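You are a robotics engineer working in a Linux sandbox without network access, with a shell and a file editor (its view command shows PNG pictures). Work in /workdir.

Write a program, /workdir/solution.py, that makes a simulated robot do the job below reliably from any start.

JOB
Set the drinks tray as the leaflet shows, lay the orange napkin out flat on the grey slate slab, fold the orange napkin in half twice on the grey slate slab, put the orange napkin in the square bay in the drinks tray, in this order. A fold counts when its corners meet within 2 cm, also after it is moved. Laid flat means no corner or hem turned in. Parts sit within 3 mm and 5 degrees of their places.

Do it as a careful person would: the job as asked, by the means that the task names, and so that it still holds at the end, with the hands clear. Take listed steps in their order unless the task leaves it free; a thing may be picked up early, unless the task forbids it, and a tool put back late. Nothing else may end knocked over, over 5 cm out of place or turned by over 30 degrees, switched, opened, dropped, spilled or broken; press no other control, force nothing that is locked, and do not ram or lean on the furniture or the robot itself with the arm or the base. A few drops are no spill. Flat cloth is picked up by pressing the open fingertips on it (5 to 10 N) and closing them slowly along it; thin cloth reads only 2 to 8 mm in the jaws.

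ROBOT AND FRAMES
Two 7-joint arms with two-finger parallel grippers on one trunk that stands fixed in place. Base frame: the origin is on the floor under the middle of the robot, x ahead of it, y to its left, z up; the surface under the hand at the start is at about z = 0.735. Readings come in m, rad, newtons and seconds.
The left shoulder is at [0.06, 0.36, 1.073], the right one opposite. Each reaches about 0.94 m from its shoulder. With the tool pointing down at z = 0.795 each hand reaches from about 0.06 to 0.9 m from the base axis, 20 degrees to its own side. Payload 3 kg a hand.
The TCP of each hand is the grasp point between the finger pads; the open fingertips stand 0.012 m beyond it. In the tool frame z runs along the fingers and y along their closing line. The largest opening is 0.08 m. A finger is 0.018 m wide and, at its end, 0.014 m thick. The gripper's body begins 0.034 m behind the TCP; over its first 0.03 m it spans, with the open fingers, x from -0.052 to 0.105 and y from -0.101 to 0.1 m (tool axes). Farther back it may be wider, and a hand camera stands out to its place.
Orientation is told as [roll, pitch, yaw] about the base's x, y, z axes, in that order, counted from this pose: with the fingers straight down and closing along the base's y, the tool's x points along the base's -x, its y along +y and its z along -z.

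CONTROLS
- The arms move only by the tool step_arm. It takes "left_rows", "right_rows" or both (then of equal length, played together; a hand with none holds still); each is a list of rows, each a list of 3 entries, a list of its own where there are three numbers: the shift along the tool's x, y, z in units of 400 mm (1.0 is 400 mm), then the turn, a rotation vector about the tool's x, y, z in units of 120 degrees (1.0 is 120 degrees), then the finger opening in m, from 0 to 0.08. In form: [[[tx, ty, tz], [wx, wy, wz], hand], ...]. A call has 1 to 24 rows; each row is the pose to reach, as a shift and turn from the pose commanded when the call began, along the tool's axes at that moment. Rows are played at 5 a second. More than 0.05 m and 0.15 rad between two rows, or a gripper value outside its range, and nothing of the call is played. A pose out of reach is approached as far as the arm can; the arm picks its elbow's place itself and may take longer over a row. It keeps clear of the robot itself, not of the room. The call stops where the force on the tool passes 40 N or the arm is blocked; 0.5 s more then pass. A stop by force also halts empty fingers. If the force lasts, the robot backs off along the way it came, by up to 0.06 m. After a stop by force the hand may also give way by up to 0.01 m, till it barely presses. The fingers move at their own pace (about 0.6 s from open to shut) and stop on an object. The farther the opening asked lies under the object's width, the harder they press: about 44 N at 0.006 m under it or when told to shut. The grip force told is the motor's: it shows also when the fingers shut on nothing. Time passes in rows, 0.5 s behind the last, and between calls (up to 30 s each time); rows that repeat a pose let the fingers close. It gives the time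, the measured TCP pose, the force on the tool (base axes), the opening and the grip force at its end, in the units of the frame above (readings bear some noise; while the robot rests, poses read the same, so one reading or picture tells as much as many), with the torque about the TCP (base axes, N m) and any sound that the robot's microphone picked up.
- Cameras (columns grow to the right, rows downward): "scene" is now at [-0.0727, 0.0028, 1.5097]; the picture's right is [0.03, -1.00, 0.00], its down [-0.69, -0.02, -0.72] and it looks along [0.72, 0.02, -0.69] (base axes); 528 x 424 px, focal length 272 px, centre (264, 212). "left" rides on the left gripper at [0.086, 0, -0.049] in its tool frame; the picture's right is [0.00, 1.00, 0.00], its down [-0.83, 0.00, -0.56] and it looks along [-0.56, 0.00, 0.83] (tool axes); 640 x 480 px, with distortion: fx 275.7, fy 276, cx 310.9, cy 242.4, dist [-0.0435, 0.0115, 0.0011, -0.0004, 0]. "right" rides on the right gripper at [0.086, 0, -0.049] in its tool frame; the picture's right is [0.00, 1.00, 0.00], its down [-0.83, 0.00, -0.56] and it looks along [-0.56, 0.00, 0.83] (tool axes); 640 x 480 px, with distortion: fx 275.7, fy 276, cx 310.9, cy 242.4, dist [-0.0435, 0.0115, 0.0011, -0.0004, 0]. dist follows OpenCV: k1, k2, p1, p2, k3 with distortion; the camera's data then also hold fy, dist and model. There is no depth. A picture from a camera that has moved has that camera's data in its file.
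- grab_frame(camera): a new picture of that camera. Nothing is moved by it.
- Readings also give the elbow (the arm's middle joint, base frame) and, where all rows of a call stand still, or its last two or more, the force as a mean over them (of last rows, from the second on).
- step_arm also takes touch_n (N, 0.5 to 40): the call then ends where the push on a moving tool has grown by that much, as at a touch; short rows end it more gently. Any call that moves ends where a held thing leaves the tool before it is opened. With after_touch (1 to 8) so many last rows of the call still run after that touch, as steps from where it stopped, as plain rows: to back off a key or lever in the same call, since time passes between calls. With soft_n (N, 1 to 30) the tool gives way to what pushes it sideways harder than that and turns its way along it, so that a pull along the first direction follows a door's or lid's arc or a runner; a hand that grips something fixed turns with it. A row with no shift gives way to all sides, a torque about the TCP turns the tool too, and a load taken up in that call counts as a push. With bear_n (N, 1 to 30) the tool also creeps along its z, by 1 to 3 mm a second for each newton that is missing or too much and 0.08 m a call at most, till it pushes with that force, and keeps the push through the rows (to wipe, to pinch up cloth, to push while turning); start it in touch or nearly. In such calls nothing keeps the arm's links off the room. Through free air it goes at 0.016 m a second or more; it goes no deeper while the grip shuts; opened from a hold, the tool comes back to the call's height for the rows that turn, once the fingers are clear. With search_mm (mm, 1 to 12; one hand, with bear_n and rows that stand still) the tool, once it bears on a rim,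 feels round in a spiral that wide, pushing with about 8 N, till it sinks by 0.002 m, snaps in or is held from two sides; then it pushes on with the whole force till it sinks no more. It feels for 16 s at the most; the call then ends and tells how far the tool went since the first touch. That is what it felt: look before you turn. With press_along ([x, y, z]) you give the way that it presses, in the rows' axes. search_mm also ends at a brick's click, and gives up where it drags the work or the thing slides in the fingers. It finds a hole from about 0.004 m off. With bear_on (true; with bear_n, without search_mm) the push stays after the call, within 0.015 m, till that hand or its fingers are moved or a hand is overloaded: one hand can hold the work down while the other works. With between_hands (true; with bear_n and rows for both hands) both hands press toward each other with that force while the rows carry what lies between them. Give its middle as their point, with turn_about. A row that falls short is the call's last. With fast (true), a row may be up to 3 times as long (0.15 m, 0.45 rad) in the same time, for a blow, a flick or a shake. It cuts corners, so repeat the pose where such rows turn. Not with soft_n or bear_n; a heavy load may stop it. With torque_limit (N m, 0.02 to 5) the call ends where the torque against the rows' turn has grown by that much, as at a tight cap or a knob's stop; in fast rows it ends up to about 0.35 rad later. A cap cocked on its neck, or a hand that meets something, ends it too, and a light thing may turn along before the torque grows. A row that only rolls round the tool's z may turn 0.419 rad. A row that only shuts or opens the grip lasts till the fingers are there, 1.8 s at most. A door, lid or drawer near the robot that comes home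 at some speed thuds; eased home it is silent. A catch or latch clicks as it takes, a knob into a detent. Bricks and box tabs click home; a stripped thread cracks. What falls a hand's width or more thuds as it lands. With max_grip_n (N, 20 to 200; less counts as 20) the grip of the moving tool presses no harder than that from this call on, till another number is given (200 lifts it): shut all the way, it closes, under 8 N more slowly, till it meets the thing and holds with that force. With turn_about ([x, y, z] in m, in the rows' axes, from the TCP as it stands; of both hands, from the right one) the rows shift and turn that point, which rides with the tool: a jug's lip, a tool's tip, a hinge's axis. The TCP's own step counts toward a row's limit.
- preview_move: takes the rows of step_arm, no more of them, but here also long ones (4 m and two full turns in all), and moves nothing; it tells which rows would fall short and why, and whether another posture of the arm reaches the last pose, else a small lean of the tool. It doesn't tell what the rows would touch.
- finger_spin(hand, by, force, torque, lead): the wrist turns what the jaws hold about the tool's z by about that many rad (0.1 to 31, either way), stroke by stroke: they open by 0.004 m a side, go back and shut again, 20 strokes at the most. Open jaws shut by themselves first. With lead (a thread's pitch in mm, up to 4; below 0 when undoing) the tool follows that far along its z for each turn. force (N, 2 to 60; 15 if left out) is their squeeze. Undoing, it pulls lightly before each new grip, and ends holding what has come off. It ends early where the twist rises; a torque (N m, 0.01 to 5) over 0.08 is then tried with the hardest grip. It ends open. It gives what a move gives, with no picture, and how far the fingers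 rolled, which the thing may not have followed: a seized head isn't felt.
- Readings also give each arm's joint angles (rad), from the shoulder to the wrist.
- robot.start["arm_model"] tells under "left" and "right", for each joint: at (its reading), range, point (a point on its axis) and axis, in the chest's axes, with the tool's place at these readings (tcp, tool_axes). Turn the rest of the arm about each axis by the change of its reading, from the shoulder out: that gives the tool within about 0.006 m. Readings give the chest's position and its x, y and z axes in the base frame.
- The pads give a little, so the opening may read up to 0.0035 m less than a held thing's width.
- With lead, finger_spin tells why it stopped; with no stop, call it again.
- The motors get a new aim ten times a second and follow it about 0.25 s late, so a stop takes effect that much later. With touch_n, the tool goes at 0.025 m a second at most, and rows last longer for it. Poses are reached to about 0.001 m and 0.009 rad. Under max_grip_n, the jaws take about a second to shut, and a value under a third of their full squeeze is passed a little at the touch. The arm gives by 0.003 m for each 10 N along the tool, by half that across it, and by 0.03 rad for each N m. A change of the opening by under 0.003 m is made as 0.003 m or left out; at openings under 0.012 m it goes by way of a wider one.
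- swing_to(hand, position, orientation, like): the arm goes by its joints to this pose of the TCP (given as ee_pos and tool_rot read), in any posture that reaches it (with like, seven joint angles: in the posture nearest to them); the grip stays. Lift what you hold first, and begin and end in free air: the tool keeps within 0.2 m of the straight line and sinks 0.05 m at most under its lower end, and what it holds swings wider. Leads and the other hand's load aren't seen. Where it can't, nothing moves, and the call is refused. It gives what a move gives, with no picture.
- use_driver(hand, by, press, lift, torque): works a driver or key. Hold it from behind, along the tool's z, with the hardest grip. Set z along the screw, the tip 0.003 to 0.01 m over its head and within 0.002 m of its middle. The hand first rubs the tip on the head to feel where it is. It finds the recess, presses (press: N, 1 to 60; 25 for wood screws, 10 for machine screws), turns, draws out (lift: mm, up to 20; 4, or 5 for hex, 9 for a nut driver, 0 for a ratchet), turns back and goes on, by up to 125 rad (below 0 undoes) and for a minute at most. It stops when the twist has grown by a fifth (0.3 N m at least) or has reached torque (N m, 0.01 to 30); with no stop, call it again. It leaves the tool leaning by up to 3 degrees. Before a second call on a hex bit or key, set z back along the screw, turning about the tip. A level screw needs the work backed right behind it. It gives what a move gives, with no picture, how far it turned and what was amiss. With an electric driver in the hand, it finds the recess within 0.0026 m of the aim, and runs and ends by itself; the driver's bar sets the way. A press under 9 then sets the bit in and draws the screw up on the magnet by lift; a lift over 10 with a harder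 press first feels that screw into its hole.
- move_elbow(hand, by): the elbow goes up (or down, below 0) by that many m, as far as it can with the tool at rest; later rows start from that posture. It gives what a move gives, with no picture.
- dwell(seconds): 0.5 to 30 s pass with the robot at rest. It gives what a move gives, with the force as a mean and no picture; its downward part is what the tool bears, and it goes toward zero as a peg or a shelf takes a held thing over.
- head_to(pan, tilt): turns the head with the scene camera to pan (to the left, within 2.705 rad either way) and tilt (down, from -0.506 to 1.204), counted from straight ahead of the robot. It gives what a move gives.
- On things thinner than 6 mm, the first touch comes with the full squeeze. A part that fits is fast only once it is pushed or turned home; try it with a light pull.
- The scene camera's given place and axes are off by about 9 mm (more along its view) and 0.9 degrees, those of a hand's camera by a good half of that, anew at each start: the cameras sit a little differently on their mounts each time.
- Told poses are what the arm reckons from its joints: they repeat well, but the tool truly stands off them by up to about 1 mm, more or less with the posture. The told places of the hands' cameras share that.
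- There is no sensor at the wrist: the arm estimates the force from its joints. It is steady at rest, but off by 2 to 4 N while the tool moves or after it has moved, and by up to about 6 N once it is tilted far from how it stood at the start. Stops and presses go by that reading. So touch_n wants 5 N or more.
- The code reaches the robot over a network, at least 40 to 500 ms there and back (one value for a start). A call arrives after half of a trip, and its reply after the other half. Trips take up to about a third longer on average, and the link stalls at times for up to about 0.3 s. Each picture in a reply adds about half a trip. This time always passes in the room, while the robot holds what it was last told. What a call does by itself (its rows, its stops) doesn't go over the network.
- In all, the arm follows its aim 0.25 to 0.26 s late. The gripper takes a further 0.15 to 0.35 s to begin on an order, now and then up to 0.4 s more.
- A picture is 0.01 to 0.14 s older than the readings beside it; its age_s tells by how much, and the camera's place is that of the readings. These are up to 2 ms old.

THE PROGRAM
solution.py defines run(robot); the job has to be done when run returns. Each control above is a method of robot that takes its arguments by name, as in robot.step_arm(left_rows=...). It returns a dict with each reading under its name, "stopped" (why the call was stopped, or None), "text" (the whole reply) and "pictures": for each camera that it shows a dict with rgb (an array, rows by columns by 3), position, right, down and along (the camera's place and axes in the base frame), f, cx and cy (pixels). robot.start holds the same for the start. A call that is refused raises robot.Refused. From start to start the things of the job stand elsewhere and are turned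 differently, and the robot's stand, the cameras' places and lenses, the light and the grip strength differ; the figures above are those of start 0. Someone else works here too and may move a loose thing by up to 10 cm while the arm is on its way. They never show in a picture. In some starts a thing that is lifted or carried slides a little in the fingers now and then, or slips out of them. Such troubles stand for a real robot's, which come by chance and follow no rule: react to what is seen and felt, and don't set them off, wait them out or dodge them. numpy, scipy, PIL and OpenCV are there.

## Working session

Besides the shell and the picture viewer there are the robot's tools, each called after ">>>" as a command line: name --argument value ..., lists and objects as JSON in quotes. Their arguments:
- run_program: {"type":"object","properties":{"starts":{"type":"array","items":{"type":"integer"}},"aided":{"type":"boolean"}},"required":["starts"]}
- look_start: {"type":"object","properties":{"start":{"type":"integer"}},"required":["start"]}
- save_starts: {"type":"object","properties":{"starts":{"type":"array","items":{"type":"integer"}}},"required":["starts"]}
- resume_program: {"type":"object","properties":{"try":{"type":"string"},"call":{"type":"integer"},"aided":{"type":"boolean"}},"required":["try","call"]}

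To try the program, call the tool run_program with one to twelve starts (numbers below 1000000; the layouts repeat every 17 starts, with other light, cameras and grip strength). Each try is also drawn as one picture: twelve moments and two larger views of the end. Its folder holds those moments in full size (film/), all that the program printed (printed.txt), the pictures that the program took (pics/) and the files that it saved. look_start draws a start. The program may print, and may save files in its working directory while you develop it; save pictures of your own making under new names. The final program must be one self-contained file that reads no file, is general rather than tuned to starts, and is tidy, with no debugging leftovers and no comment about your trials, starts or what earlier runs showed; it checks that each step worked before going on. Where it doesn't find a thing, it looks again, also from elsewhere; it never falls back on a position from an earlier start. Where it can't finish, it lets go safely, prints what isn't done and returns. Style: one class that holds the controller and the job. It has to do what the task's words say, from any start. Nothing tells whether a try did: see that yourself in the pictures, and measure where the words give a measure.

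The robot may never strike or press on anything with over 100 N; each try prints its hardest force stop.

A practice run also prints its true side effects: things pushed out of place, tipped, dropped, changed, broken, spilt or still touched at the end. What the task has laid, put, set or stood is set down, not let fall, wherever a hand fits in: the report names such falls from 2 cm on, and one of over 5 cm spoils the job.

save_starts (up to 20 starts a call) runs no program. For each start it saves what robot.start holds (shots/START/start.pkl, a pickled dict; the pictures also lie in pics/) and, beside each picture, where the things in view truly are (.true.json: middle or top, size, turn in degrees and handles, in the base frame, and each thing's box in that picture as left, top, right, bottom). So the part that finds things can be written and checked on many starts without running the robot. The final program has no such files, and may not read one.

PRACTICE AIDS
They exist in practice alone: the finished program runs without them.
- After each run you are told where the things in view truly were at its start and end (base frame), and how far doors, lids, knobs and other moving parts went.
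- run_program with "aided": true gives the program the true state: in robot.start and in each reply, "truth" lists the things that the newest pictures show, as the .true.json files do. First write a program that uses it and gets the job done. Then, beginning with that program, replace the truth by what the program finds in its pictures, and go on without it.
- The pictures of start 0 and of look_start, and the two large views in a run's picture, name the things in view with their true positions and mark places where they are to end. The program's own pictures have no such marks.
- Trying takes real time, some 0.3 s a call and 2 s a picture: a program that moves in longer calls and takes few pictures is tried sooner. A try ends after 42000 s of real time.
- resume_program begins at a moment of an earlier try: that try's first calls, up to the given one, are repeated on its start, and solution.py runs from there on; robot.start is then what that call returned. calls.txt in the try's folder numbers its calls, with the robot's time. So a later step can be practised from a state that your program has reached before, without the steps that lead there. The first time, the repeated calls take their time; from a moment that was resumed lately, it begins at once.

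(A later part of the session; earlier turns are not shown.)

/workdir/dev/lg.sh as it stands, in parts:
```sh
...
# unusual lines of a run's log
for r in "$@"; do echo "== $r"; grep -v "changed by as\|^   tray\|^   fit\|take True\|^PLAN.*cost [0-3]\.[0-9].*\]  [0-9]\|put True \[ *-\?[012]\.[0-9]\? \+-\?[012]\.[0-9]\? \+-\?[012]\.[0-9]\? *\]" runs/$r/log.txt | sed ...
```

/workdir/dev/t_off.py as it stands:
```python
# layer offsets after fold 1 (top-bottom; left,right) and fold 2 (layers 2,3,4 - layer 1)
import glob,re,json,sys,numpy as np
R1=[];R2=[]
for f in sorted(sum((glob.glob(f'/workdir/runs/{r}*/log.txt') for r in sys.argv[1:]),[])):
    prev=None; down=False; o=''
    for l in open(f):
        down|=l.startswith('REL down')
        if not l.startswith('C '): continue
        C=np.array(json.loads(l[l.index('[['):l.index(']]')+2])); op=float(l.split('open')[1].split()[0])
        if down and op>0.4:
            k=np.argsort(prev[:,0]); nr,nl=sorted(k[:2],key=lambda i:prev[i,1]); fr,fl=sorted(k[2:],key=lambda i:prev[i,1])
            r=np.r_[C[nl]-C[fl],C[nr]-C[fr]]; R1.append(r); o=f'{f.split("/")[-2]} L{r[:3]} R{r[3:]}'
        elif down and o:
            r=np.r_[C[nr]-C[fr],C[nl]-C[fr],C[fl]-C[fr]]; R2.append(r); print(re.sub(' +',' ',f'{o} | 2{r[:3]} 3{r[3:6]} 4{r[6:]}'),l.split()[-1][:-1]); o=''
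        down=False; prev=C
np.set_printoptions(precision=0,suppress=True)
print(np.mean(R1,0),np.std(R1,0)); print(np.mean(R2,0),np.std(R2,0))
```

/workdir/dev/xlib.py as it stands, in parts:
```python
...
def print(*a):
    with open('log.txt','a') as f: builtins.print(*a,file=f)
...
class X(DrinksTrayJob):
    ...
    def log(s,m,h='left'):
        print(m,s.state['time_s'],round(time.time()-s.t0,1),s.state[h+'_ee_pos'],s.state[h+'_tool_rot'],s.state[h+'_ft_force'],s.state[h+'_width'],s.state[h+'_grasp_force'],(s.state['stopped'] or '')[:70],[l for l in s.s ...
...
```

```bash
cd /workdir; cat dev/t_sheet.py; grep -n "SHOT 8[6-9]\|SHOT 9[0-3]\|REL\|MISHAP\|^  !" runs/041_start121/log.txt | sed -n '/SHOT 86/,/SHOT 93/p' | cut -c1-220; python3 dev/t_sheet.py 041_start121:86:94
```

```text
# t_sheet.py run:from:to: small plan views of the slab with pinch marks and true corners
exec(open('/workdir/dev/off.py').read())
ims=[]; m=.0028
for spec in sys.argv[1:]:
    r,a,b=spec.split(':')
    for f in G(r+'/*.pkl'):
        n=int(os.path.basename(f)[:3])
        if not int(a)<=n<=int(b) or 'hang' in f or 'low' in f or 'study' in f: continue
        j,v=full(f); st=pickle.load(open(os.path.dirname(f)+'/state.pk','rb'))
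        P=j.grid((.49,st['slab'][0,1]-.07),(.89,st['slab'][1,1]+.03),m)[::-1,::-1]; c,seen=j.plan_view(v,at(P,TABLE+.004))
        im=label(c*(.4+.6*seen[...,None]),r[-3:]+'/'+os.path.basename(f)[:-4]); px=lambda q:tuple(((P[0,0]-q[:2])/m)[::-1].round().astype(int).tolist())
        for T in truth([v],'napkin') if v.truth else []:
            for q in T['own_corners']: cv2.circle(im,px(q),2,(0,0,255),-1)
        for p,q in v.d.get('marks',[]): cv2.line(im,px(p),px(q),(0,255,0),2)
        ims.append(im)
save(ims,8)
183:SHOT 86 top 631.5 open 0.75 top 0.741 [[704, 142, 1], [509, 128, -57], [502, 387, -68], [695, 402, 1]] sides [260. 204. 259. 206.]
186:  !left [-0.  -1.  13.3] 639.5 802.8 [0.6635, 0.2702, 0.7483] [0.0, -0.002, 0.03] [-0.5, 0.8, 0.4] 0.07 0.0 stopped in row 6 (left hand): the force on the tool changed by as much []
187:SHOT 87 top 649.1 open 0.98 top 0.743 [[831, 126, 1], [572, 119, 1], [572, 384, 1], [831, 387, 1]] sides [261. 259. 265. 259.]
191:  !left [ 0.6  0.  13.4] 657.3 826.7 [0.609, 0.2521, 0.7484] [0.0, -0.002, -0.002] [-0.2, 1.0, 0.7] 0.0698 0.1 stopped in row 5 (left hand): the force on the tool changed by as much []
192:SHOT 88 top 666.7 open 0.96 top 0.741 [[749, 129, 1], [504, 121, -18], [501, 385, -16], [749, 388, 1]] sides [259. 246. 264. 249.]
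200:SHOT 89 study 712.3 open 0.86 top 0.755 [[710, 116, 1], [509, 146, -24], [484, 394, 0], [739, 374, 1]] sides [260. 205. 250. 256.]
201:REL shut left 10.4 [[27, -23, 10]]
202:REL shut right 10.3 [[-3, -17, -27]]
203:SHOT 90 mid 718.0 open 0.47 top 0.854 [[639, 112, 1], [544, 149, 75], [537, 407, 108], [674, 368, 1]] sides [258. 126. 260. 178.]
204:SHOT 91 mid 718.0 open 0.47 top 0.854 [[639, 112, 1], [544, 149, 75], [537, 407, 108], [674, 368, 1]] sides [258. 126. 260. 178.]
205:REL apex left 10.3 [[39, -12, 8]]
206:REL apex right 8.6 [[-5, -6, -27]]
207:SHOT 92 study 723.6 open 0.44 top 0.762 [[639, 112, 1], [619, 152, 2], [641, 408, 20], [674, 368, 1]] sides [258.  45. 258.  55.]
208:REL down left 10.3 [[43, -9, 11], [6, 28, -8]]
209:REL down right 8.6 [[31, 19, 0], [-6, -5, -8]]
212:SHOT 93 top 765.7 open 0.48 top 0.754 [[639, 112, 1], [625, 164, 2], [661, 401, 15], [674, 369, 1]] sides [259.  54. 240.  37.]
```

View /workdir/v/a.png

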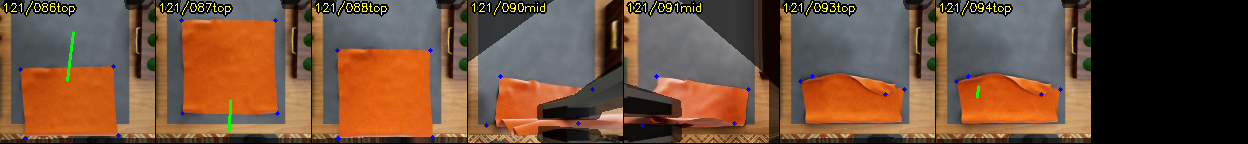

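```bash
cd /workdir; for s in 118 119 120 121 123 124 126 127 128 129; do echo "$s: $(grep -B1 'REL shut left' runs/041_start$s/log.txt | grep -v '^--' | sed 's/SHOT \([0-9]*\) study [0-9.]* open \([0-9.]*\).*/#\1:\2/; s/REL shut left//' | tr '\n' ' ' | cut -c1-250)"; echo "   R: $(grep 'REL shut right' runs/041_start$s/log.txt | sed 's/REL shut right//' | tr '\n' ' '| cut -c1-250)"; done; sed -n 193,200p runs/041_start121/log.txt | cut -c1-200; cat dev/crop.py dev/pv.py
```

```text
118: #109:0.96  1.8 [[10, 0, 17]] #117:0.48  2.2 [[15, 1, 14], [12, 0, 19]] #132:0.95  1.8 [[17, 1, 17]] #140:0.48  2.5 [[7, 0, 20], [12, 0, 16]] #147:0.25  4.3 [[-39, -11, 16], [-43, -10, 20], [-39, -6, 24], [-42, -1, 23]] 
   R:  1.8 [[16, 1, 18]]  2.2 []  1.8 [[12, 1, 20]]  2.2 [] 
119: #95:0.95  1.8 [[14, 0, 15]] #103:0.49  2.3 [[1, 0, 20], [13, 0, 17]] #128:0.98  1.8 [[16, 0, 17]] #136:0.5  2.3 [[13, 0, 17], [15, 0, 19]] 
   R:  1.8 [[12, 0, 16]]  2.1 []  1.8 [[11, 0, 19]]  2.1 []  3.9 [[43, -4, 19], [37, -8, 23], [35, -14, 21], [44, 3, 21]] 
120: #90:0.95  1.8 [[18, 0, 16]] #98:0.49  2.3 [[11, 0, 20], [9, -1, 18]] #113:0.91  1.8 [[38, -3, 4]] #117:0.94  2.1 [[16, 0, 14]] #125:0.49  2.3 [[5, 0, 19], [11, -1, 19]] #132:0.25  4.6 [[-37, -14, 14], [-41, -14, 10], [-39, -4, 19], [-41, 6, 20]] 
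   R:  1.8 [[12, 0, 19]]  2.2 []  0.0 [[-21, -36, -42]]  1.8 [[9, 0, 21]]  2.2 [] 
121: #89:0.86  10.4 [[27, -23, 10]] #119:0.96  1.8 [[13, 0, 20]] 
   R:  10.3 [[-3, -17, -27]]  2.0 [[19, -1, 1]] 
123: #106:0.96  1.7 [[17, 0, 16]] #114:0.48  2.4 [[21, 2, 22], [19, -7, 18]] 
   R:  1.7 [[3, 0, 23]]  2.4 [] 
124: #99:0.94  1.9 [[17, 0, 16]] #107:0.48  2.3 [[4, 1, 24], [11, 0, 22]] #122:0.93  2.1 [[16, 0, 0]] #130:0.48  2.3 [[13, 0, 21], [2, 0, 24]] 
   R:  1.9 [[16, 1, -3]]  2.1 []  2.1 [[18, 0, 2]]  2.1 []  3.4 [[45, -4, 18], [31, -8, 18], [42, 8, 18], [37, 1, 22]] 
126: #89:0.94  1.8 [[16, 0, 19]] #97:0.48  2.3 [[11, 1, 20], [15, 1, 19]] #130:0.92  2.0 [[20, 1, -5]] #141:0.49  2.2 [[25, 6, 12], [13, 13, 12]] #161:0.95  2.0 [[19, 0, -7]] #169:0.49  2.4 [[20, 1, 20], [21, 0, 18]] 
   R:  1.8 [[4, -1, 26]]  2.3 []  2.0 [[17, -1, 0]]  2.2 []  1.8 [[12, 0, 20]]  2.2 [] 
127: #110:0.96  1.6 [[12, 0, 16]] #118:0.48  2.4 [[12, 0, 18], [13, -1, 18]] #133:0.96  1.6 [[13, 0, 23]] #141:0.49  2.4 [[10, 1, 21], [9, 0, 18]] #148:0.25  4.8 [[-37, -14, 13], [-39, -11, 19], [-42, -5, 15], [-41, 0, 15]] 
   R:  1.6 [[15, 0, 17]]  2.4 []  1.6 [[12, -1, 20]]  2.4 [] 
128: #139:0.94  1.8 [[13, -1, 18]] #147:0.49  3.1 [[18, 0, 17], [19, -2, 10]] #166:0.96  1.8 [[14, -1, 16]] #174:0.47  2.6 [[14, -1, 17], [15, 0, 15]] 
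   R:  1.8 [[8, 0, 24]]  2.1 []  2.1 [[17, 0, 2]]  2.3 []  3.4 [[42, -6, 22], [30, -13, 14], [44, 8, 20], [42, -4, 18]] 
129: #95:0.96  2.0 [[13, 0, 14]] #103:0.48  2.6 [[15, 0, 13], [15, 0, 17]] 
   R:  1.7 [[16, 1, 11]]  2.3 [] 
NAP 0.93 [1 1 1 1] [234 258 236 262]
C 88 [[749, 129, 1], [504, 121, -18], [501, 385, -16], [749, 388, 1]] top 6 open 0.96 gaps [246 249 259 264 357 363]
NOTE [0.4906 0.4935] 0.509999999999999
SWING left True [0.48 0.42 0.96] True [-1.93  0.75  1.8   2.53 -0.88  1.04 -1.07] [-0. -0.  0.] None
SWING left True [0.48 0.42 0.9 ] True [-1.99  0.92  1.47  2.73 -2.15  0.54 -0.32] [-0. -1.  0.] None
SWING right True [0.48 0.08 0.96] True [-0.18  0.64  1.13  1.9  -0.67  1.05 -0.34] [ 0. -1.  0.] None
SWING right True [0.48 0.08 0.9 ] True [-0.17  0.6   1.    2.17 -1.84  0.62  0.55] [ 1. -1. -0.] None
SHOT 89 study 712.3 open 0.86 top 0.755 [[710, 116, 1], [509, 146, -24], [484, 394, 0], [739, 374, 1]] sides [260. 205. 250. 256.]
# usage: crop.py cols scale x0 y0 x1 y1 files...
exec(open('/workdir/dev/off.py').read())
c,sc=int(sys.argv[1]),float(sys.argv[2]); x0,y0,x1,y1=map(int,sys.argv[3:7])
save([label(cv2.resize(pickle.load(open(f,'rb'))['pic']['rgb'][y0:y1,x0:x1],None,fx=sc,fy=sc,interpolation=cv2.INTER_CUBIC if sc>1 else cv2.INTER_AREA),f.split('start')[1][:-4]) for f in sys.argv[7:]],c)
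# pv.py cols mm/px files: sharpened plan views round the napkin with true corners
exec(open('/workdir/dev/off.py').read())
ims=[]
for f in sys.argv[3:]:
    j,v=full(f); T=truth([v],'napkin')[0]; C=np.array(T['corners']+T['own_corners']); m=float(sys.argv[2])/1000
    P=j.grid(C[:,:2].min(0)-0.025,C[:,:2].max(0)+0.025,m)[::-1,::-1]; c=j.plan_view(v,at(P,C[:,2].min()+0.002))[0]
    im=label(c+1.2*(c-cv2.GaussianBlur(c,(0,0),3)),f.split('/')[-2].replace('start','')+'/'+os.path.basename(f)[:3])
    for q in T['own_corners']: cv2.circle(im,tuple(((P[0,0]-q[:2])/m)[::-1].round().astype(int).tolist()),2,(0,0,255),-1)
    ims.append(im)
save(ims,int(sys.argv[1]))
```

```bash
cd /workdir; cat > dev/t_s1.py <<'E'
# fold-1 scoop: overhang before -> grip -> final gap, with the pinch readings of the last spread
import sys,json,glob,re,numpy as np
for r in sorted(sum((glob.glob(f'/workdir/runs/{a}*') for a in sys.argv[1:]),[])):
    try: L=open(r+'/log.txt').read().split('\n')
    except OSError: continue
    C=lambda l:np.array(json.loads(l[l.index('[['):l.index(']]')+2]))
    for i,l in enumerate(L):
        if l.startswith('REL shut left') and L[i-1].startswith('SHOT') and 'open' in L[i-1] and float(L[i-1].split()[5])>.7:
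            b=next(x for x in L[i-2::-1] if x.startswith('SHOT') and ' top ' in x[:16]); c=C(b); near=sorted(np.argsort(c[:,0])[:2],key=lambda k:-c[k,1]); far=sorted(np.argsort(c[:,0])[2:],key=lambda k:-c[k,1])
            e=next((x for x in L[i:] if x.startswith('SHOT') and ' top ' in x[:16] and 'open' in x),None)
            pin=[re.search(r'\] ([\d.]+) [\d.]+ ',x[x.rindex('] [')+3:])[1] for x in L[:i] if x.startswith('pinch')][-2:]
            out=[]
            for h in (0,1):
                t=L[i+h].split(None,4); g=json.loads(t[4]); n=near[h]
                out.append(f"x{c[n,0]-510:3d} z{c[n,2]:3d} len{c[far[h],0]-510:4d} w{t[3]:>4} {str(g[0] if g else ''):14s}->{str((C(e)[n]-C(e)[far[h]]).tolist()) if e else '':15s}")
            print(r[-3:],b.split()[1].rjust(3),' | '.join(out),[round(float(p)*1e3,1) for p in pin[::-1]])
E
python3 dev/t_s1.py 038 041 | cut -c1-200
```

```text
t83 112 x-21 z -5 len 239 w 1.9 [8, 0, 25]    ->[-2, -3, 5]     | x -3 z 25 len 246 w 1.7 [-3, 0, 13]   ->[-2, 4, 8]      [1.9, 2.2]
t85  94 x-17 z  1 len 248 w 2.2 [0, 0, 18]    ->[-9, -7, 0]     | x-16 z  6 len 247 w 1.7 [8, 0, 19]    ->[-2, -4, 0]     [2.2, 1.7]
t86  88 x-19 z -4 len 244 w 1.6 [8, 0, 25]    ->[1, -1, 1]      | x-14 z -9 len 233 w 1.6 [-3, 0, 20]   ->[-5, 0, 6]      [2.0, 1.2]
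t86 117 x-12 z-16 len 240 w 1.6 [9, 0, 22]    ->[-5, 7, 1]      | x -3 z-18 len 234 w 2.0 [0, 0, 6]     ->[-8, 14, 12]    [9.2, 1.6]
t87  90 x-17 z -3 len 246 w 1.7 [6, 0, 21]    ->[-5, 2, 0]      | x -8 z-15 len 241 w 1.7 [-7, 0, 19]   ->[2, 7, 8]       [1.7, 1.7]
t89 102 x -9 z-14 len 243 w 1.8 [7, 0, 23]    ->[-3, -1, 6]     | x-14 z  6 len 246 w 1.8 [-8, 1, 9]    ->[-7, 8, 1]      [2.0, 1.8]
t90 110 x-17 z -5 len 242 w 1.8 [8, 0, 22]    ->[-3, -1, 1]     | x-18 z -7 len 243 w 1.8 [-3, 1, 21]   ->[-1, -3, 2]     [2.0, 1.8]
t91 108 x-18 z -6 len 246 w 1.9 [8, 0, 24]    ->[-6, 5, 2]      | x -8 z-13 len 249 w 2.2 [10, -1, 5]   ->[-3, 3, 12]     [2.0, 2.0]
t92  87 x-11 z-16 len 240 w 1.8 [8, 0, 27]    ->[-7, 0, 7]      | x-18 z  3 len 244 w 1.8 [2, 0, 23]    ->[3, -3, 1]      [2.0, 1.8]
118 108 x-18 z -3 len 245 w 1.8 [10, 0, 17]   ->[0, -6, 0]      | x -8 z-12 len 240 w 1.8 [16, 1, 18]   ->[0, -3, 8]      [1.8, 1.8]
118 131 x -7 z-14 len 241 w 1.8 [17, 1, 17]   ->[-9, 3, 10]     | x-10 z-13 len 243 w 1.8 [12, 1, 20]   ->[0, -3, 10]     [2.2, 2.2]
119  94 x-16 z -3 len 246 w 1.8 [14, 0, 15]   ->[-10, 2, 1]     | x-14 z  7 len 248 w 1.8 [12, 0, 16]   ->[8, -1, 1]      [1.8, 1.8]
119 127 x-11 z-12 len 245 w 1.8 [16, 0, 17]   ->[-4, -4, 8]     | x-19 z -4 len 245 w 1.8 [11, 0, 19]   ->[-2, 0, 5]      [2.1, 1.8]
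120  89 x-20 z -1 len 240 w 1.8 [18, 0, 16]   ->[3, 3, 2]       | x -7 z-16 len 236 w 1.8 [12, 0, 19]   ->[8, -1, 7]      [1.7, 1.9]
120 112 x-12 z-13 len 242 w 1.8 [38, -3, 4]   ->[-251, 18, -16] | x-15 z -7 len 239 w 0.0 [-21, -36, -42]->[-224, 33, -47] [2.2, 2.2]
120 116 x-11 z-12 len 245 w 2.1 [16, 0, 14]   ->[-6, 1, 8]      | x-16 z -4 len 241 w 1.8 [9, 0, 21]    ->[3, 8, 1]       [2.2, 2.2]
121  88 x -9 z-16 len 239 w10.4 [27, -23, 10] ->[-13, 32, 14]   | x -6 z-18 len 239 w10.3 [-3, -17, -27]->[-14, 52, 1]    [2.2, 2.2]
121 118 x-19 z -3 len 239 w 1.8 [13, 0, 20]   ->[3, -6, 3]      | x -8 z-15 len 224 w 2.0 [19, -1, 1]   ->[0, -17, 17]    [1.8, 2.2]
123 105 x -7 z-12 len 245 w 1.7 [17, 0, 16]   ->[-3, -2, 15]    | x-17 z-12 len 236 w 1.7 [3, 0, 23]    ->[0, -6, 6]      [2.0, 10.2]
124  98 x-16 z -9 len 244 w 1.9 [17, 0, 16]   ->[-6, 0, 3]      | x -8 z-15 len 236 w 1.9 [16, 1, -3]   ->[2, 0, 15]      [2.1, 2.1]
124 121 x -3 z-18 len 239 w 2.1 [16, 0, 0]    ->[-20, 4, 14]    | x -9 z-17 len 237 w 2.1 [18, 0, 2]    ->[2, 2, 13]      [2.1, 2.1]
126  88 x-17 z-11 len 242 w 1.8 [16, 0, 19]   ->[-3, 2, 3]      | x-18 z -7 len 241 w 1.8 [4, -1, 26]   ->[9, 2, 0]       [1.6, 2.2]
126 129 x -1 z -9 len 243 w 2.0 [20, 1, -5]   ->[-20, -3, 13]   | x-10 z-15 len 241 w 2.0 [17, -1, 0]   ->[-4, -6, 12]    [2.2, 2.1]
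126 160 x-11 z-12 len 246 w 2.0 [19, 0, -7]   ->[-7, -1, 12]    | x-11 z -8 len 243 w 1.8 [12, 0, 20]   ->[-6, 0, 20]     [2.1, 1.8]
127 109 x-17 z -4 len 245 w 1.6 [12, 0, 16]   ->[-1, 0, 1]      | x -8 z-12 len 245 w 1.6 [15, 0, 17]   ->[1, -4, 9]      [2.0, 1.6]
127 132 x -8 z-17 len 236 w 1.6 [13, 0, 23]   ->[-2, 0, 10]     | x-12 z-12 len 240 w 1.6 [12, -1, 20]  ->[-2, -6, 6]     [2.0, 2.0]
128 138 x -6 z-13 len 246 w 1.8 [13, -1, 18]  ->[-2, 6, 8]      | x -8 z-16 len 235 w 1.8 [8, 0, 24]    ->[18, 9, 10]     [2.1, 2.1]
128 165 x -8 z-16 len 239 w 1.8 [14, -1, 16]  ->[-3, -8, 14]    | x-10 z-14 len 241 w 2.1 [17, 0, 2]    ->[-5, -5, 17]    [1.8, 2.1]
129  94 x-15 z -5 len 248 w 2.0 [13, 0, 14]   ->[1, -7, 0]      | x-14 z 13 len 246 w 1.7 [16, 1, 11]   ->[-4, -4, 4]     [2.0, 2.0]
```

```bash
cd /workdir; python3 dev/t_off.py 041 | cut -c1-200; for a in "1 left" "1 right" "2 left" "2 right"; do echo "== $a"; python3 dev/t_dec.py 041 $a 2>&1 | cut -c1-140; done
```

```text
041_start118 L[ 0 -6 0] R[ 0 -3 8] | 2[3 3 6] 3[-5 8 6] 4[-4 9 8] 13
041_start118 L[-9 3 10] R[ 0 -3 10] | 2[1 6 1] 3[4 1 1] 4[1 2 4] 6
041_start119 L[-10 2 1] R[ 8 -1 1] | 2[0 8 2] 3[ 3 -1 4] 4[-2 6 5] 10
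041_start119 L[-4 -4 8] R[-2 0 5] | 2[-1 -1 5] 3[-6 4 5] 4[-7 3 14] 16
041_start120 L[3 3 2] R[ 8 -1 7] | 2[ 2 10 4] 3[ 0 13 5] 4[ 1 10 5] 14
041_start120 L[-6 1 8] R[3 8 1] | 2[-7 5 -1] 3[2 0 2] 4[ 0 2 10] 13
041_start123 L[-3 -2 15] R[ 0 -6 6] | 2[4 2 4] 3[-1 16 -4] 4[-6 16 9] 19
041_start124 L[-6 0 3] R[ 2 0 15] | 2[ 2 16 3] 3[ 1 7 10] 4[-1 14 9] 17
041_start124 L[-20 4 14] R[ 2 2 13] | 2[-2 13 4] 3[0 2 3] 4[-6 9 11] 15
041_start126 L[-3 2 3] R[9 2 0] | 2[-2 8 0] 3[-2 5 6] 4[-5 6 7] 10
041_start126 L[-20 -3 13] R[-4 -6 12] | 2[6 0 8] 3[-13 14 0] 4[-18 21 12] 32
041_start127 L[-1 0 1] R[ 1 -4 9] | 2[4 2 7] 3[-2 7 4] 4[-4 7 5] 10
041_start127 L[-2 0 10] R[-2 -6 6] | 2[3 2 1] 3[-2 2 5] 4[-5 0 9] 11
041_start128 L[-2 6 8] R[18 9 10] | 2[-5 18 7] 3[-11 24 8] 4[-22 27 8] 36
041_start128 L[-3 -8 14] R[-5 -5 17] | 2[ 0 11 2] 3[-5 9 3] 4[-5 10 11] 16
041_start129 L[ 1 -7 0] R[-4 -4 4] | 2[ 4 -2 1] 3[-11 3 6] 4[-8 3 10] 17
[-5.  1.  7.  1.  1.  9.] [ 6.  8.  5.  7. 13.  6.]
[ 1.  6.  3. -3.  7.  4. -6.  9.  9.] [3. 6. 3. 5. 7. 3. 6. 7. 3.]
== 1 left
run   goal-L1   grip(y,depth) tip-goal  L1 landg  L1 wipe  top-tip@down  settles  final  turn
118 (  2,  3) ( 10, 16) (-22,-11) (  6,  1) (  1, -1) (  0, 10) ( 26, -8) (  0, -6) -0.02 z1,1
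118 (  1, -2) ( 17, 17) (-22,-12) (  6,  0) (  1,  0) (  0, 17) ( 18,  0) ( -9,  3) 0.00 z2,13
119 ( -2,  1) ( 14, 15) (-24,-11) (  5,  1) (  1,  0) (  0, 14) ( 21, -1) (-10,  2) -0.01 z1,2
119 ( -2,  0) ( 16, 16) (-23,-13) (  2,  1) (  1, -1) (  0, 16) ( 23, -6) ( -4, -4) -0.00 z1,9
120 (  9,  8) ( 18, 17) (-25,-13) (  6,  2) (  1,  0) (  1, 18) ( 24, -8) (  3,  3) -0.04 z16,10
120 (  0,  0) ( 17, 14) (-22,-12) (  6, -1) (  0,  0) (  0, 17) ( 22, -5) ( -6,  1) -0.01 z1,9
121 ( -5,  5) ( 43, 11) (-24, -8) (  0,  0) (  0,  1) ( -5, 43) ( 20, -8) (-13, 32) -0.10 z1,15
121 (  7,  0) ( 13, 21) (-25,-13) (  4,  1) (  4, -1) (  1, 13) ( 24, -5) (  3, -6) -0.02 z12,12
123 (  2, -1) ( 18, 16) (-21,-11) (  6,  0) (  1,  0) (  0, 18) ( 21, -8) ( -3, -2) 0.00 z1,16
124 ( -2,  0) ( 17, 16) (-24,-11) (  5,  1) (  0,  0) (  0, 17) ( 25, -5) ( -6,  0) -0.02 z1,4
124 ( -2,  1) ( 16, -1) (-24,-11) (  7,  1) (  2,  0) (  0, 16) ( 13, -1) (-20,  4) -0.00 z1,15
126 ( -3,  1) ( 17, 20) (-23,-12) (  3,  0) (  0,  0) (  1, 17) ( 25, -4) ( -3,  2) -0.03 z1,4
126 ( -4,  0) ( 20, -6) (-21,-12) (  7,  1) (  0,  1) (  0, 20) ( 13, -9) (-20, -3) 0.00 z7,17
126 ( -4, -1) ( 18, -6) (-22,-13) (  4,  0) (  0,  0) ( -1, 18) ( 24, -5) ( -7, -1) 0.00 z5,15
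127 (  1,  6) ( 12, 16) (-24,-11) (  5,  2) (  0,  0) (  1, 12) ( 26, -6) ( -1,  0) -0.03 z3,4
127 (  1,  3) ( 12, 21) (-23,-11) (  3,  2) (  0,  0) (  0, 12) ( 23, -2) ( -2,  0) 0.00 z1,11
128 (  2,  4) ( 15, 17) (-22,-11) (  4,  1) (  0,  0) (  0, 14) ( 22, -1) ( -2,  6) -0.03 z6,9
128 (  5,  1) ( 14, 16) (-25,-12) (  4,  0) (  0, -1) (  0, 14) ( 21,-10) ( -3, -8) -0.02 z7,17
129 ( -1, -1) ( 13, 14) (-20,-14) (  1, -1) (  1,  1) (  0, 13) ( 23, -6) (  1, -7) 0.02 z1,1
avg (  0,  1) ( 17, 13) (-23,-12) (  4,  1) (  1,  0) (  0, 17) ( 22, -5) ( -5,  1)
 sd (  4,  3) (  7,  8) (  1,  1) (  2,  1) (  1,  1) (  1,  7) (  4,  3) (  6,  8)
== 1 right
run   goal-L1   grip(y,depth) tip-goal  L1 landg  L1 wipe  top-tip@down  settles  final  turn
118 ( -2, -1) ( 15, 18) (-26, 10) ( -8, -6) (  0,  1) (  0,-19) ( 20,  1) (  0, -3) -0.02 z10,14
118 ( -3, -2) ( 13, 21) (-24, 11) (  0,  1) ( -1,  0) (  0,-17) ( 26,  7) (  0, -3) 0.00 z1,11
119 ( -1,  1) ( 13, 15) (-22, 10) ( -3,  3) (  1, -1) ( -1,-16) ( 29,  7) (  8, -1) -0.01 z1,2
119 ( -3,  1) ( 11, 19) (-26, 12) (  1,  2) (  0, -1) ( -1,-15) ( 29,  4) ( -2,  0) -0.00 z1,6
120 (  1, -3) ( 12, 19) (-24, 14) ( -5, -1) (  0,  0) (  0,-16) ( 26,  4) (  8, -1) -0.04 z6,11
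120 ( -1,  1) ( 10, 20) (-26, 12) ( -3,  2) (  1, -1) (  0,-15) ( 27, 12) (  3,  8) -0.01 z5,6
121 (  7, 19) ( -6, -8) (-23, 13) (  0,  0) (  0,  0) ( -4,  8) (  6, 12) (-14, 52) -0.10 z1,2
121 ( 16,-11) ( 19,  2) (-26, 12) ( -1,  1) (  2,  1) (  0,-19) (  9,  2) (  0,-17) -0.02 z9,21
123 (  3,-10) (  2, 23) (-26, 10) ( -2, -1) (  6, -2) (  0, -8) ( 22,  1) (  0, -6) 0.00 z16,16
124 (  1, -2) ( 15, -2) (-23, 11) ( -5,  0) (  0, -1) (  2,-14) ( 17,  5) (  2,  0) -0.02 z5,17
124 (  0, -1) ( 18,  3) (-25, 10) ( -5, -6) (  1,  1) (  0,-18) ( 22,  5) (  2,  2) -0.00 z13,14
126 ( -2, -2) (  4, 25) (-25, 11) ( -2,  0) (  3,  1) (  0,-10) ( 34,  2) (  9,  2) -0.03 z1,1
126 ( -2, -3) ( 16,  1) (-24, 11) (  0,  0) (  0,  0) ( -1,-16) ( 22,  2) ( -4, -6) 0.00 z1,13
126 (  1, -1) ( 11, 21) (-24, 12) (  4,  2) ( -1, -1) (  0,-16) ( 21,  7) ( -6,  0) 0.00 z3,21
127 ( -2, -1) ( 14, 17) (-23, 11) ( -1,  1) (  0,  0) (  0,-18) ( 25,  5) (  1, -4) -0.03 z1,10
127 (  0,  0) ( 12, 20) (-25, 11) (  2,  1) (  0,  0) (  0,-16) ( 25,  1) ( -2, -6) 0.00 z1,8
128 ( -1,  0) (  6, 25) (-23, 11) (  6,  2) ( -2, -1) (  0,-12) ( 48, 12) ( 18,  9) -0.03 z3,12
128 (  1, -5) ( 17,  3) (-24, 12) (  0,  0) (  0, -1) (  0,-17) ( 18,  5) ( -5, -5) -0.02 z1,18
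129 ( -7, -7) ( 16, 11) (-24, 12) ( -6, -1) (  0, -1) (  0,-19) ( 20,  9) ( -4, -4) 0.02 z1,5
avg (  0, -2) ( 12, 13) (-24, 11) ( -1,  0) (  1,  0) (  0,-14) ( 23,  5) (  1,  1)
 sd (  5,  6) (  6, 10) (  1,  1) (  3,  2) (  2,  1) (  1,  6) (  9,  4) (  7, 13)
== 2 left
run   goal-L1   grip(y,depth) tip-goal  L1 landg  L1 wipe  top-tip@down  settles  final  turn
118 (  9,  1) ( 12, 19) (-29,-11) (  5, -5) (  1,  2) ( -1, 14) ( 22,  0) ( -4,  9) 0.06 z6,9
118 (  5,  2) ( 12, 16) (-29,-11) (  0,  0) (  0,  0) ( -2, 13) ( 27, -3) (  1,  2) 0.05 z1,5
119 ( -1,  5) ( 12, 18) (-28,-12) ( -4,  0) (  1,  0) ( -1, 14) ( 24, -1) ( -2,  6) 0.09 z1,6
119 (  6,  0) ( 16, 18) (-31,-13) (  5, -2) (  0, -1) (  0, 18) ( 23, -4) ( -7,  3) 0.00 z1,15
120 (  5,  9) (  9, 19) (-30,-11) (  4,  0) (  0, -1) ( -1, 12) ( 31,  0) (  1, 10) 0.02 z4,6
120 (  2,  1) ( 11, 18) (-29,-11) ( -3,  0) (  0,  1) ( -2, 13) ( 25, -1) (  0,  2) 0.08 z4,12
123 (  3,  5) ( 18, 18) (-33, -9) ( -2, -2) (  1,  1) ( -7, 20) ( 29, -2) ( -6, 16) -0.05 z10,16
124 (  1,  6) ( 11, 20) (-29, -9) (  0, -1) ( 18, -5) ( -1, 13) ( 28,  3) ( -1, 14) 0.01 z2,10
124 (  1,  3) ( 14, 20) (-30,-11) (  5, -2) ( 12,  2) ( -1, 16) ( 29, -1) ( -6,  9) 0.03 z1,12
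126 (  0,  2) ( 14, 19) (-28,-13) (  1,  0) (  1,  0) ( -2, 16) ( 25,  0) ( -5,  6) 0.12 z1,8
126 (  0,  5) ( 27, 13) (-32, -9) ( -2, -1) (  1,  1) (  3, 28) (  9, -4) (-18, 21) -0.03 z1,13
127 (  4,  4) ( 14, 18) (-30,-12) (  2, -1) (  0,  0) (  0, 16) ( 24, -2) ( -4,  7) 0.01 z1,6
127 (  6,  1) (  8, 18) (-30,-11) (  5, -1) (  0,  0) ( -1, 10) ( 25, -1) ( -5,  0) 0.04 z1,10
128 ( -1, 17) ( 19, 10) (-29,-13) (  3, -2) (  0,  0) ( -1, 20) ( 12,  0) (-22, 27) 0.01 z1,9
128 (  5,  2) ( 14, 18) (-29,-11) (  2,  0) (  2,  2) ( -2, 16) ( 23,  3) ( -5, 10) 0.09 z1,12
129 (  3,  0) ( 15, 18) (-28,-15) (  6, -2) (  0,  0) ( -1, 18) ( 24, -2) ( -8,  3) 0.06 z1,11
avg (  3,  4) ( 14, 18) (-30,-11) (  2, -1) (  2,  0) ( -1, 16) ( 24, -1) ( -6,  9)
 sd (  3,  4) (  4,  2) (  1,  1) (  3,  1) (  5,  2) (  2,  4) (  6,  2) (  6,  7)
== 2 right
run   goal-L1   grip(y,depth) tip-goal  L1 landg  L1 wipe  top-tip@down  settles  final  turn
118 ( 17,-127) (-121,-10) (-35, 11) (  5, -5) (  1,  2) ( -3,120) ( 22,  0) ( -4,  9) 0.06 z6,9
118 ( 11,-124) (-118,-12) (-35, 12) (  0,  0) (  0,  0) ( -3,118) ( 27, -3) (  1,  2) 0.05 z1,5
119 ( 11,-125) (-121,-14) (-38, 10) ( -4,  0) (  1,  0) ( -3,121) ( 24, -1) ( -2,  6) 0.09 z1,6
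119 (  6,-137) (-127,-14) (-35, 15) (  5, -2) (  0, -1) (  4,127) ( 23, -4) ( -7,  3) 0.00 z1,15
120 (  7,-117) (-116,-10) (-33, 12) (  4,  0) (  0, -1) (  0,115) ( 31,  0) (  1, 10) 0.02 z4,6
120 ( 13,-127) (-120,-11) (-36, 10) ( -3,  0) (  0,  1) ( -5,120) ( 25, -1) (  0,  2) 0.08 z4,12
123 ( -4,-127) (-127,-18) (-31, 15) ( -2, -2) (  1,  1) ( -3,127) ( 29, -2) ( -6, 16) -0.05 z10,16
124 (  2,-113) (-113, -7) (-32, 12) (  0, -1) ( 18, -5) (  1,111) ( 28,  3) ( -1, 14) 0.01 z2,10
124 (  4,-118) (-117, -7) (-34, 10) (  5, -2) ( 12,  2) (  0,115) ( 29, -1) ( -6,  9) 0.03 z1,12
126 ( 15,-122) (-119,-12) (-36,  9) (  1,  0) (  1,  0) ( -9,119) ( 25,  0) ( -5,  6) 0.12 z1,8
126 ( -3,-121) (-130,-22) (-31, 13) ( -2, -1) (  1,  1) (  5,132) (  9, -4) (-18, 21) -0.03 z1,13
127 (  5,-130) (-124,-12) (-34, 15) (  2, -1) (  0,  0) (  3,123) ( 24, -2) ( -4,  7) 0.01 z1,6
127 ( 11,-129) (-117,-13) (-35, 12) (  5, -1) (  0,  0) ( -1,116) ( 25, -1) ( -5,  0) 0.04 z1,10
128 (  0,-117) (-125,-23) (-33, 15) (  3, -2) (  0,  0) (  2,127) ( 12,  0) (-22, 27) 0.01 z1,9
128 ( 16,-120) (-118,-13) (-33,  9) (  2,  0) (  2,  2) ( -9,118) ( 23,  3) ( -5, 10) 0.09 z1,12
129 ( 12,-135) (-124,-12) (-36, 14) (  6, -2) (  0,  0) ( -2,124) ( 24, -2) ( -8,  3) 0.06 z1,11
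avg (  8,-124) (-121,-13) (-34, 12) (  2, -1) (  2,  0) ( -1,121) ( 24, -1) ( -6,  9)
 sd (  6,  6) (  5,  4) (  2,  2) (  3,  1) (  5,  2) (  4,  5) (  6,  2) (  6,  7)
```

```bash
cd /workdir; sed -n '/SHOT 138/,/SHOT 143/p' runs/041_start128/log.txt | grep -v SWING | cut -c1-170; python3 dev/crop.py 3 0.8 0 0 640 480 runs/041_start128/1{38,39,40,41,42,43}*.pkl
```

```text
SHOT 138 top 968.4 open 0.93 top 0.75 [[504, 456, -13], [502, 199, -16], [745, 195, 3], [756, 453, 6]] sides [253. 257. 244. 258.]
NAP 0.91 [1 1 1 1] [231 258 242 262]
C 138 [[504, 456, -13], [502, 199, -16], [745, 195, 3], [756, 453, 6]] top 15 open 0.93 gaps [244 253 257 258 356 360]
NOTE [0.4925 0.4952] 0.5109999999999989
SHOT 139 study 1012.0 open 0.94 top 0.76 [[498, 454, 19], [495, 196, 24], [743, 196, 3], [753, 455, 7]] sides [255. 258. 249. 259.]
REL shut left 1.8 [[13, -1, 18]]
REL shut right 1.8 [[8, 0, 24]]
SHOT 140 mid 1017.5 open 0.55 top 0.857 [[550, 454, 115], [552, 195, 122], [677, 200, 3], [681, 458, 6]] sides [170. 259. 173. 258.]
SHOT 141 mid 1017.5 open 0.55 top 0.857 [[550, 454, 115], [552, 195, 122], [677, 200, 3], [681, 458, 6]] sides [170. 259. 173. 258.]
REL apex left 1.8 [[14, -1, 17]]
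REL apex right 1.8 [[8, 1, 25]]
SHOT 142 study 1022.6 open 0.45 top 0.767 [[661, 466, 26], [653, 199, 32], [683, 202, 1], [685, 459, 4]] sides [ 33. 267.  43. 257.]
REL down left 1.8 [[15, 0, 17], [8, 24, -5]]
REL down right 1.8 [[6, 0, 25], [10, 30, -6]]
SHOT 143 top 1063.4 open 0.5 top 0.748 [[683, 465, 9], [699, 210, 12], [681, 201, 2], [685, 459, 1]] sides [ 10. 256.  22. 258.]
```

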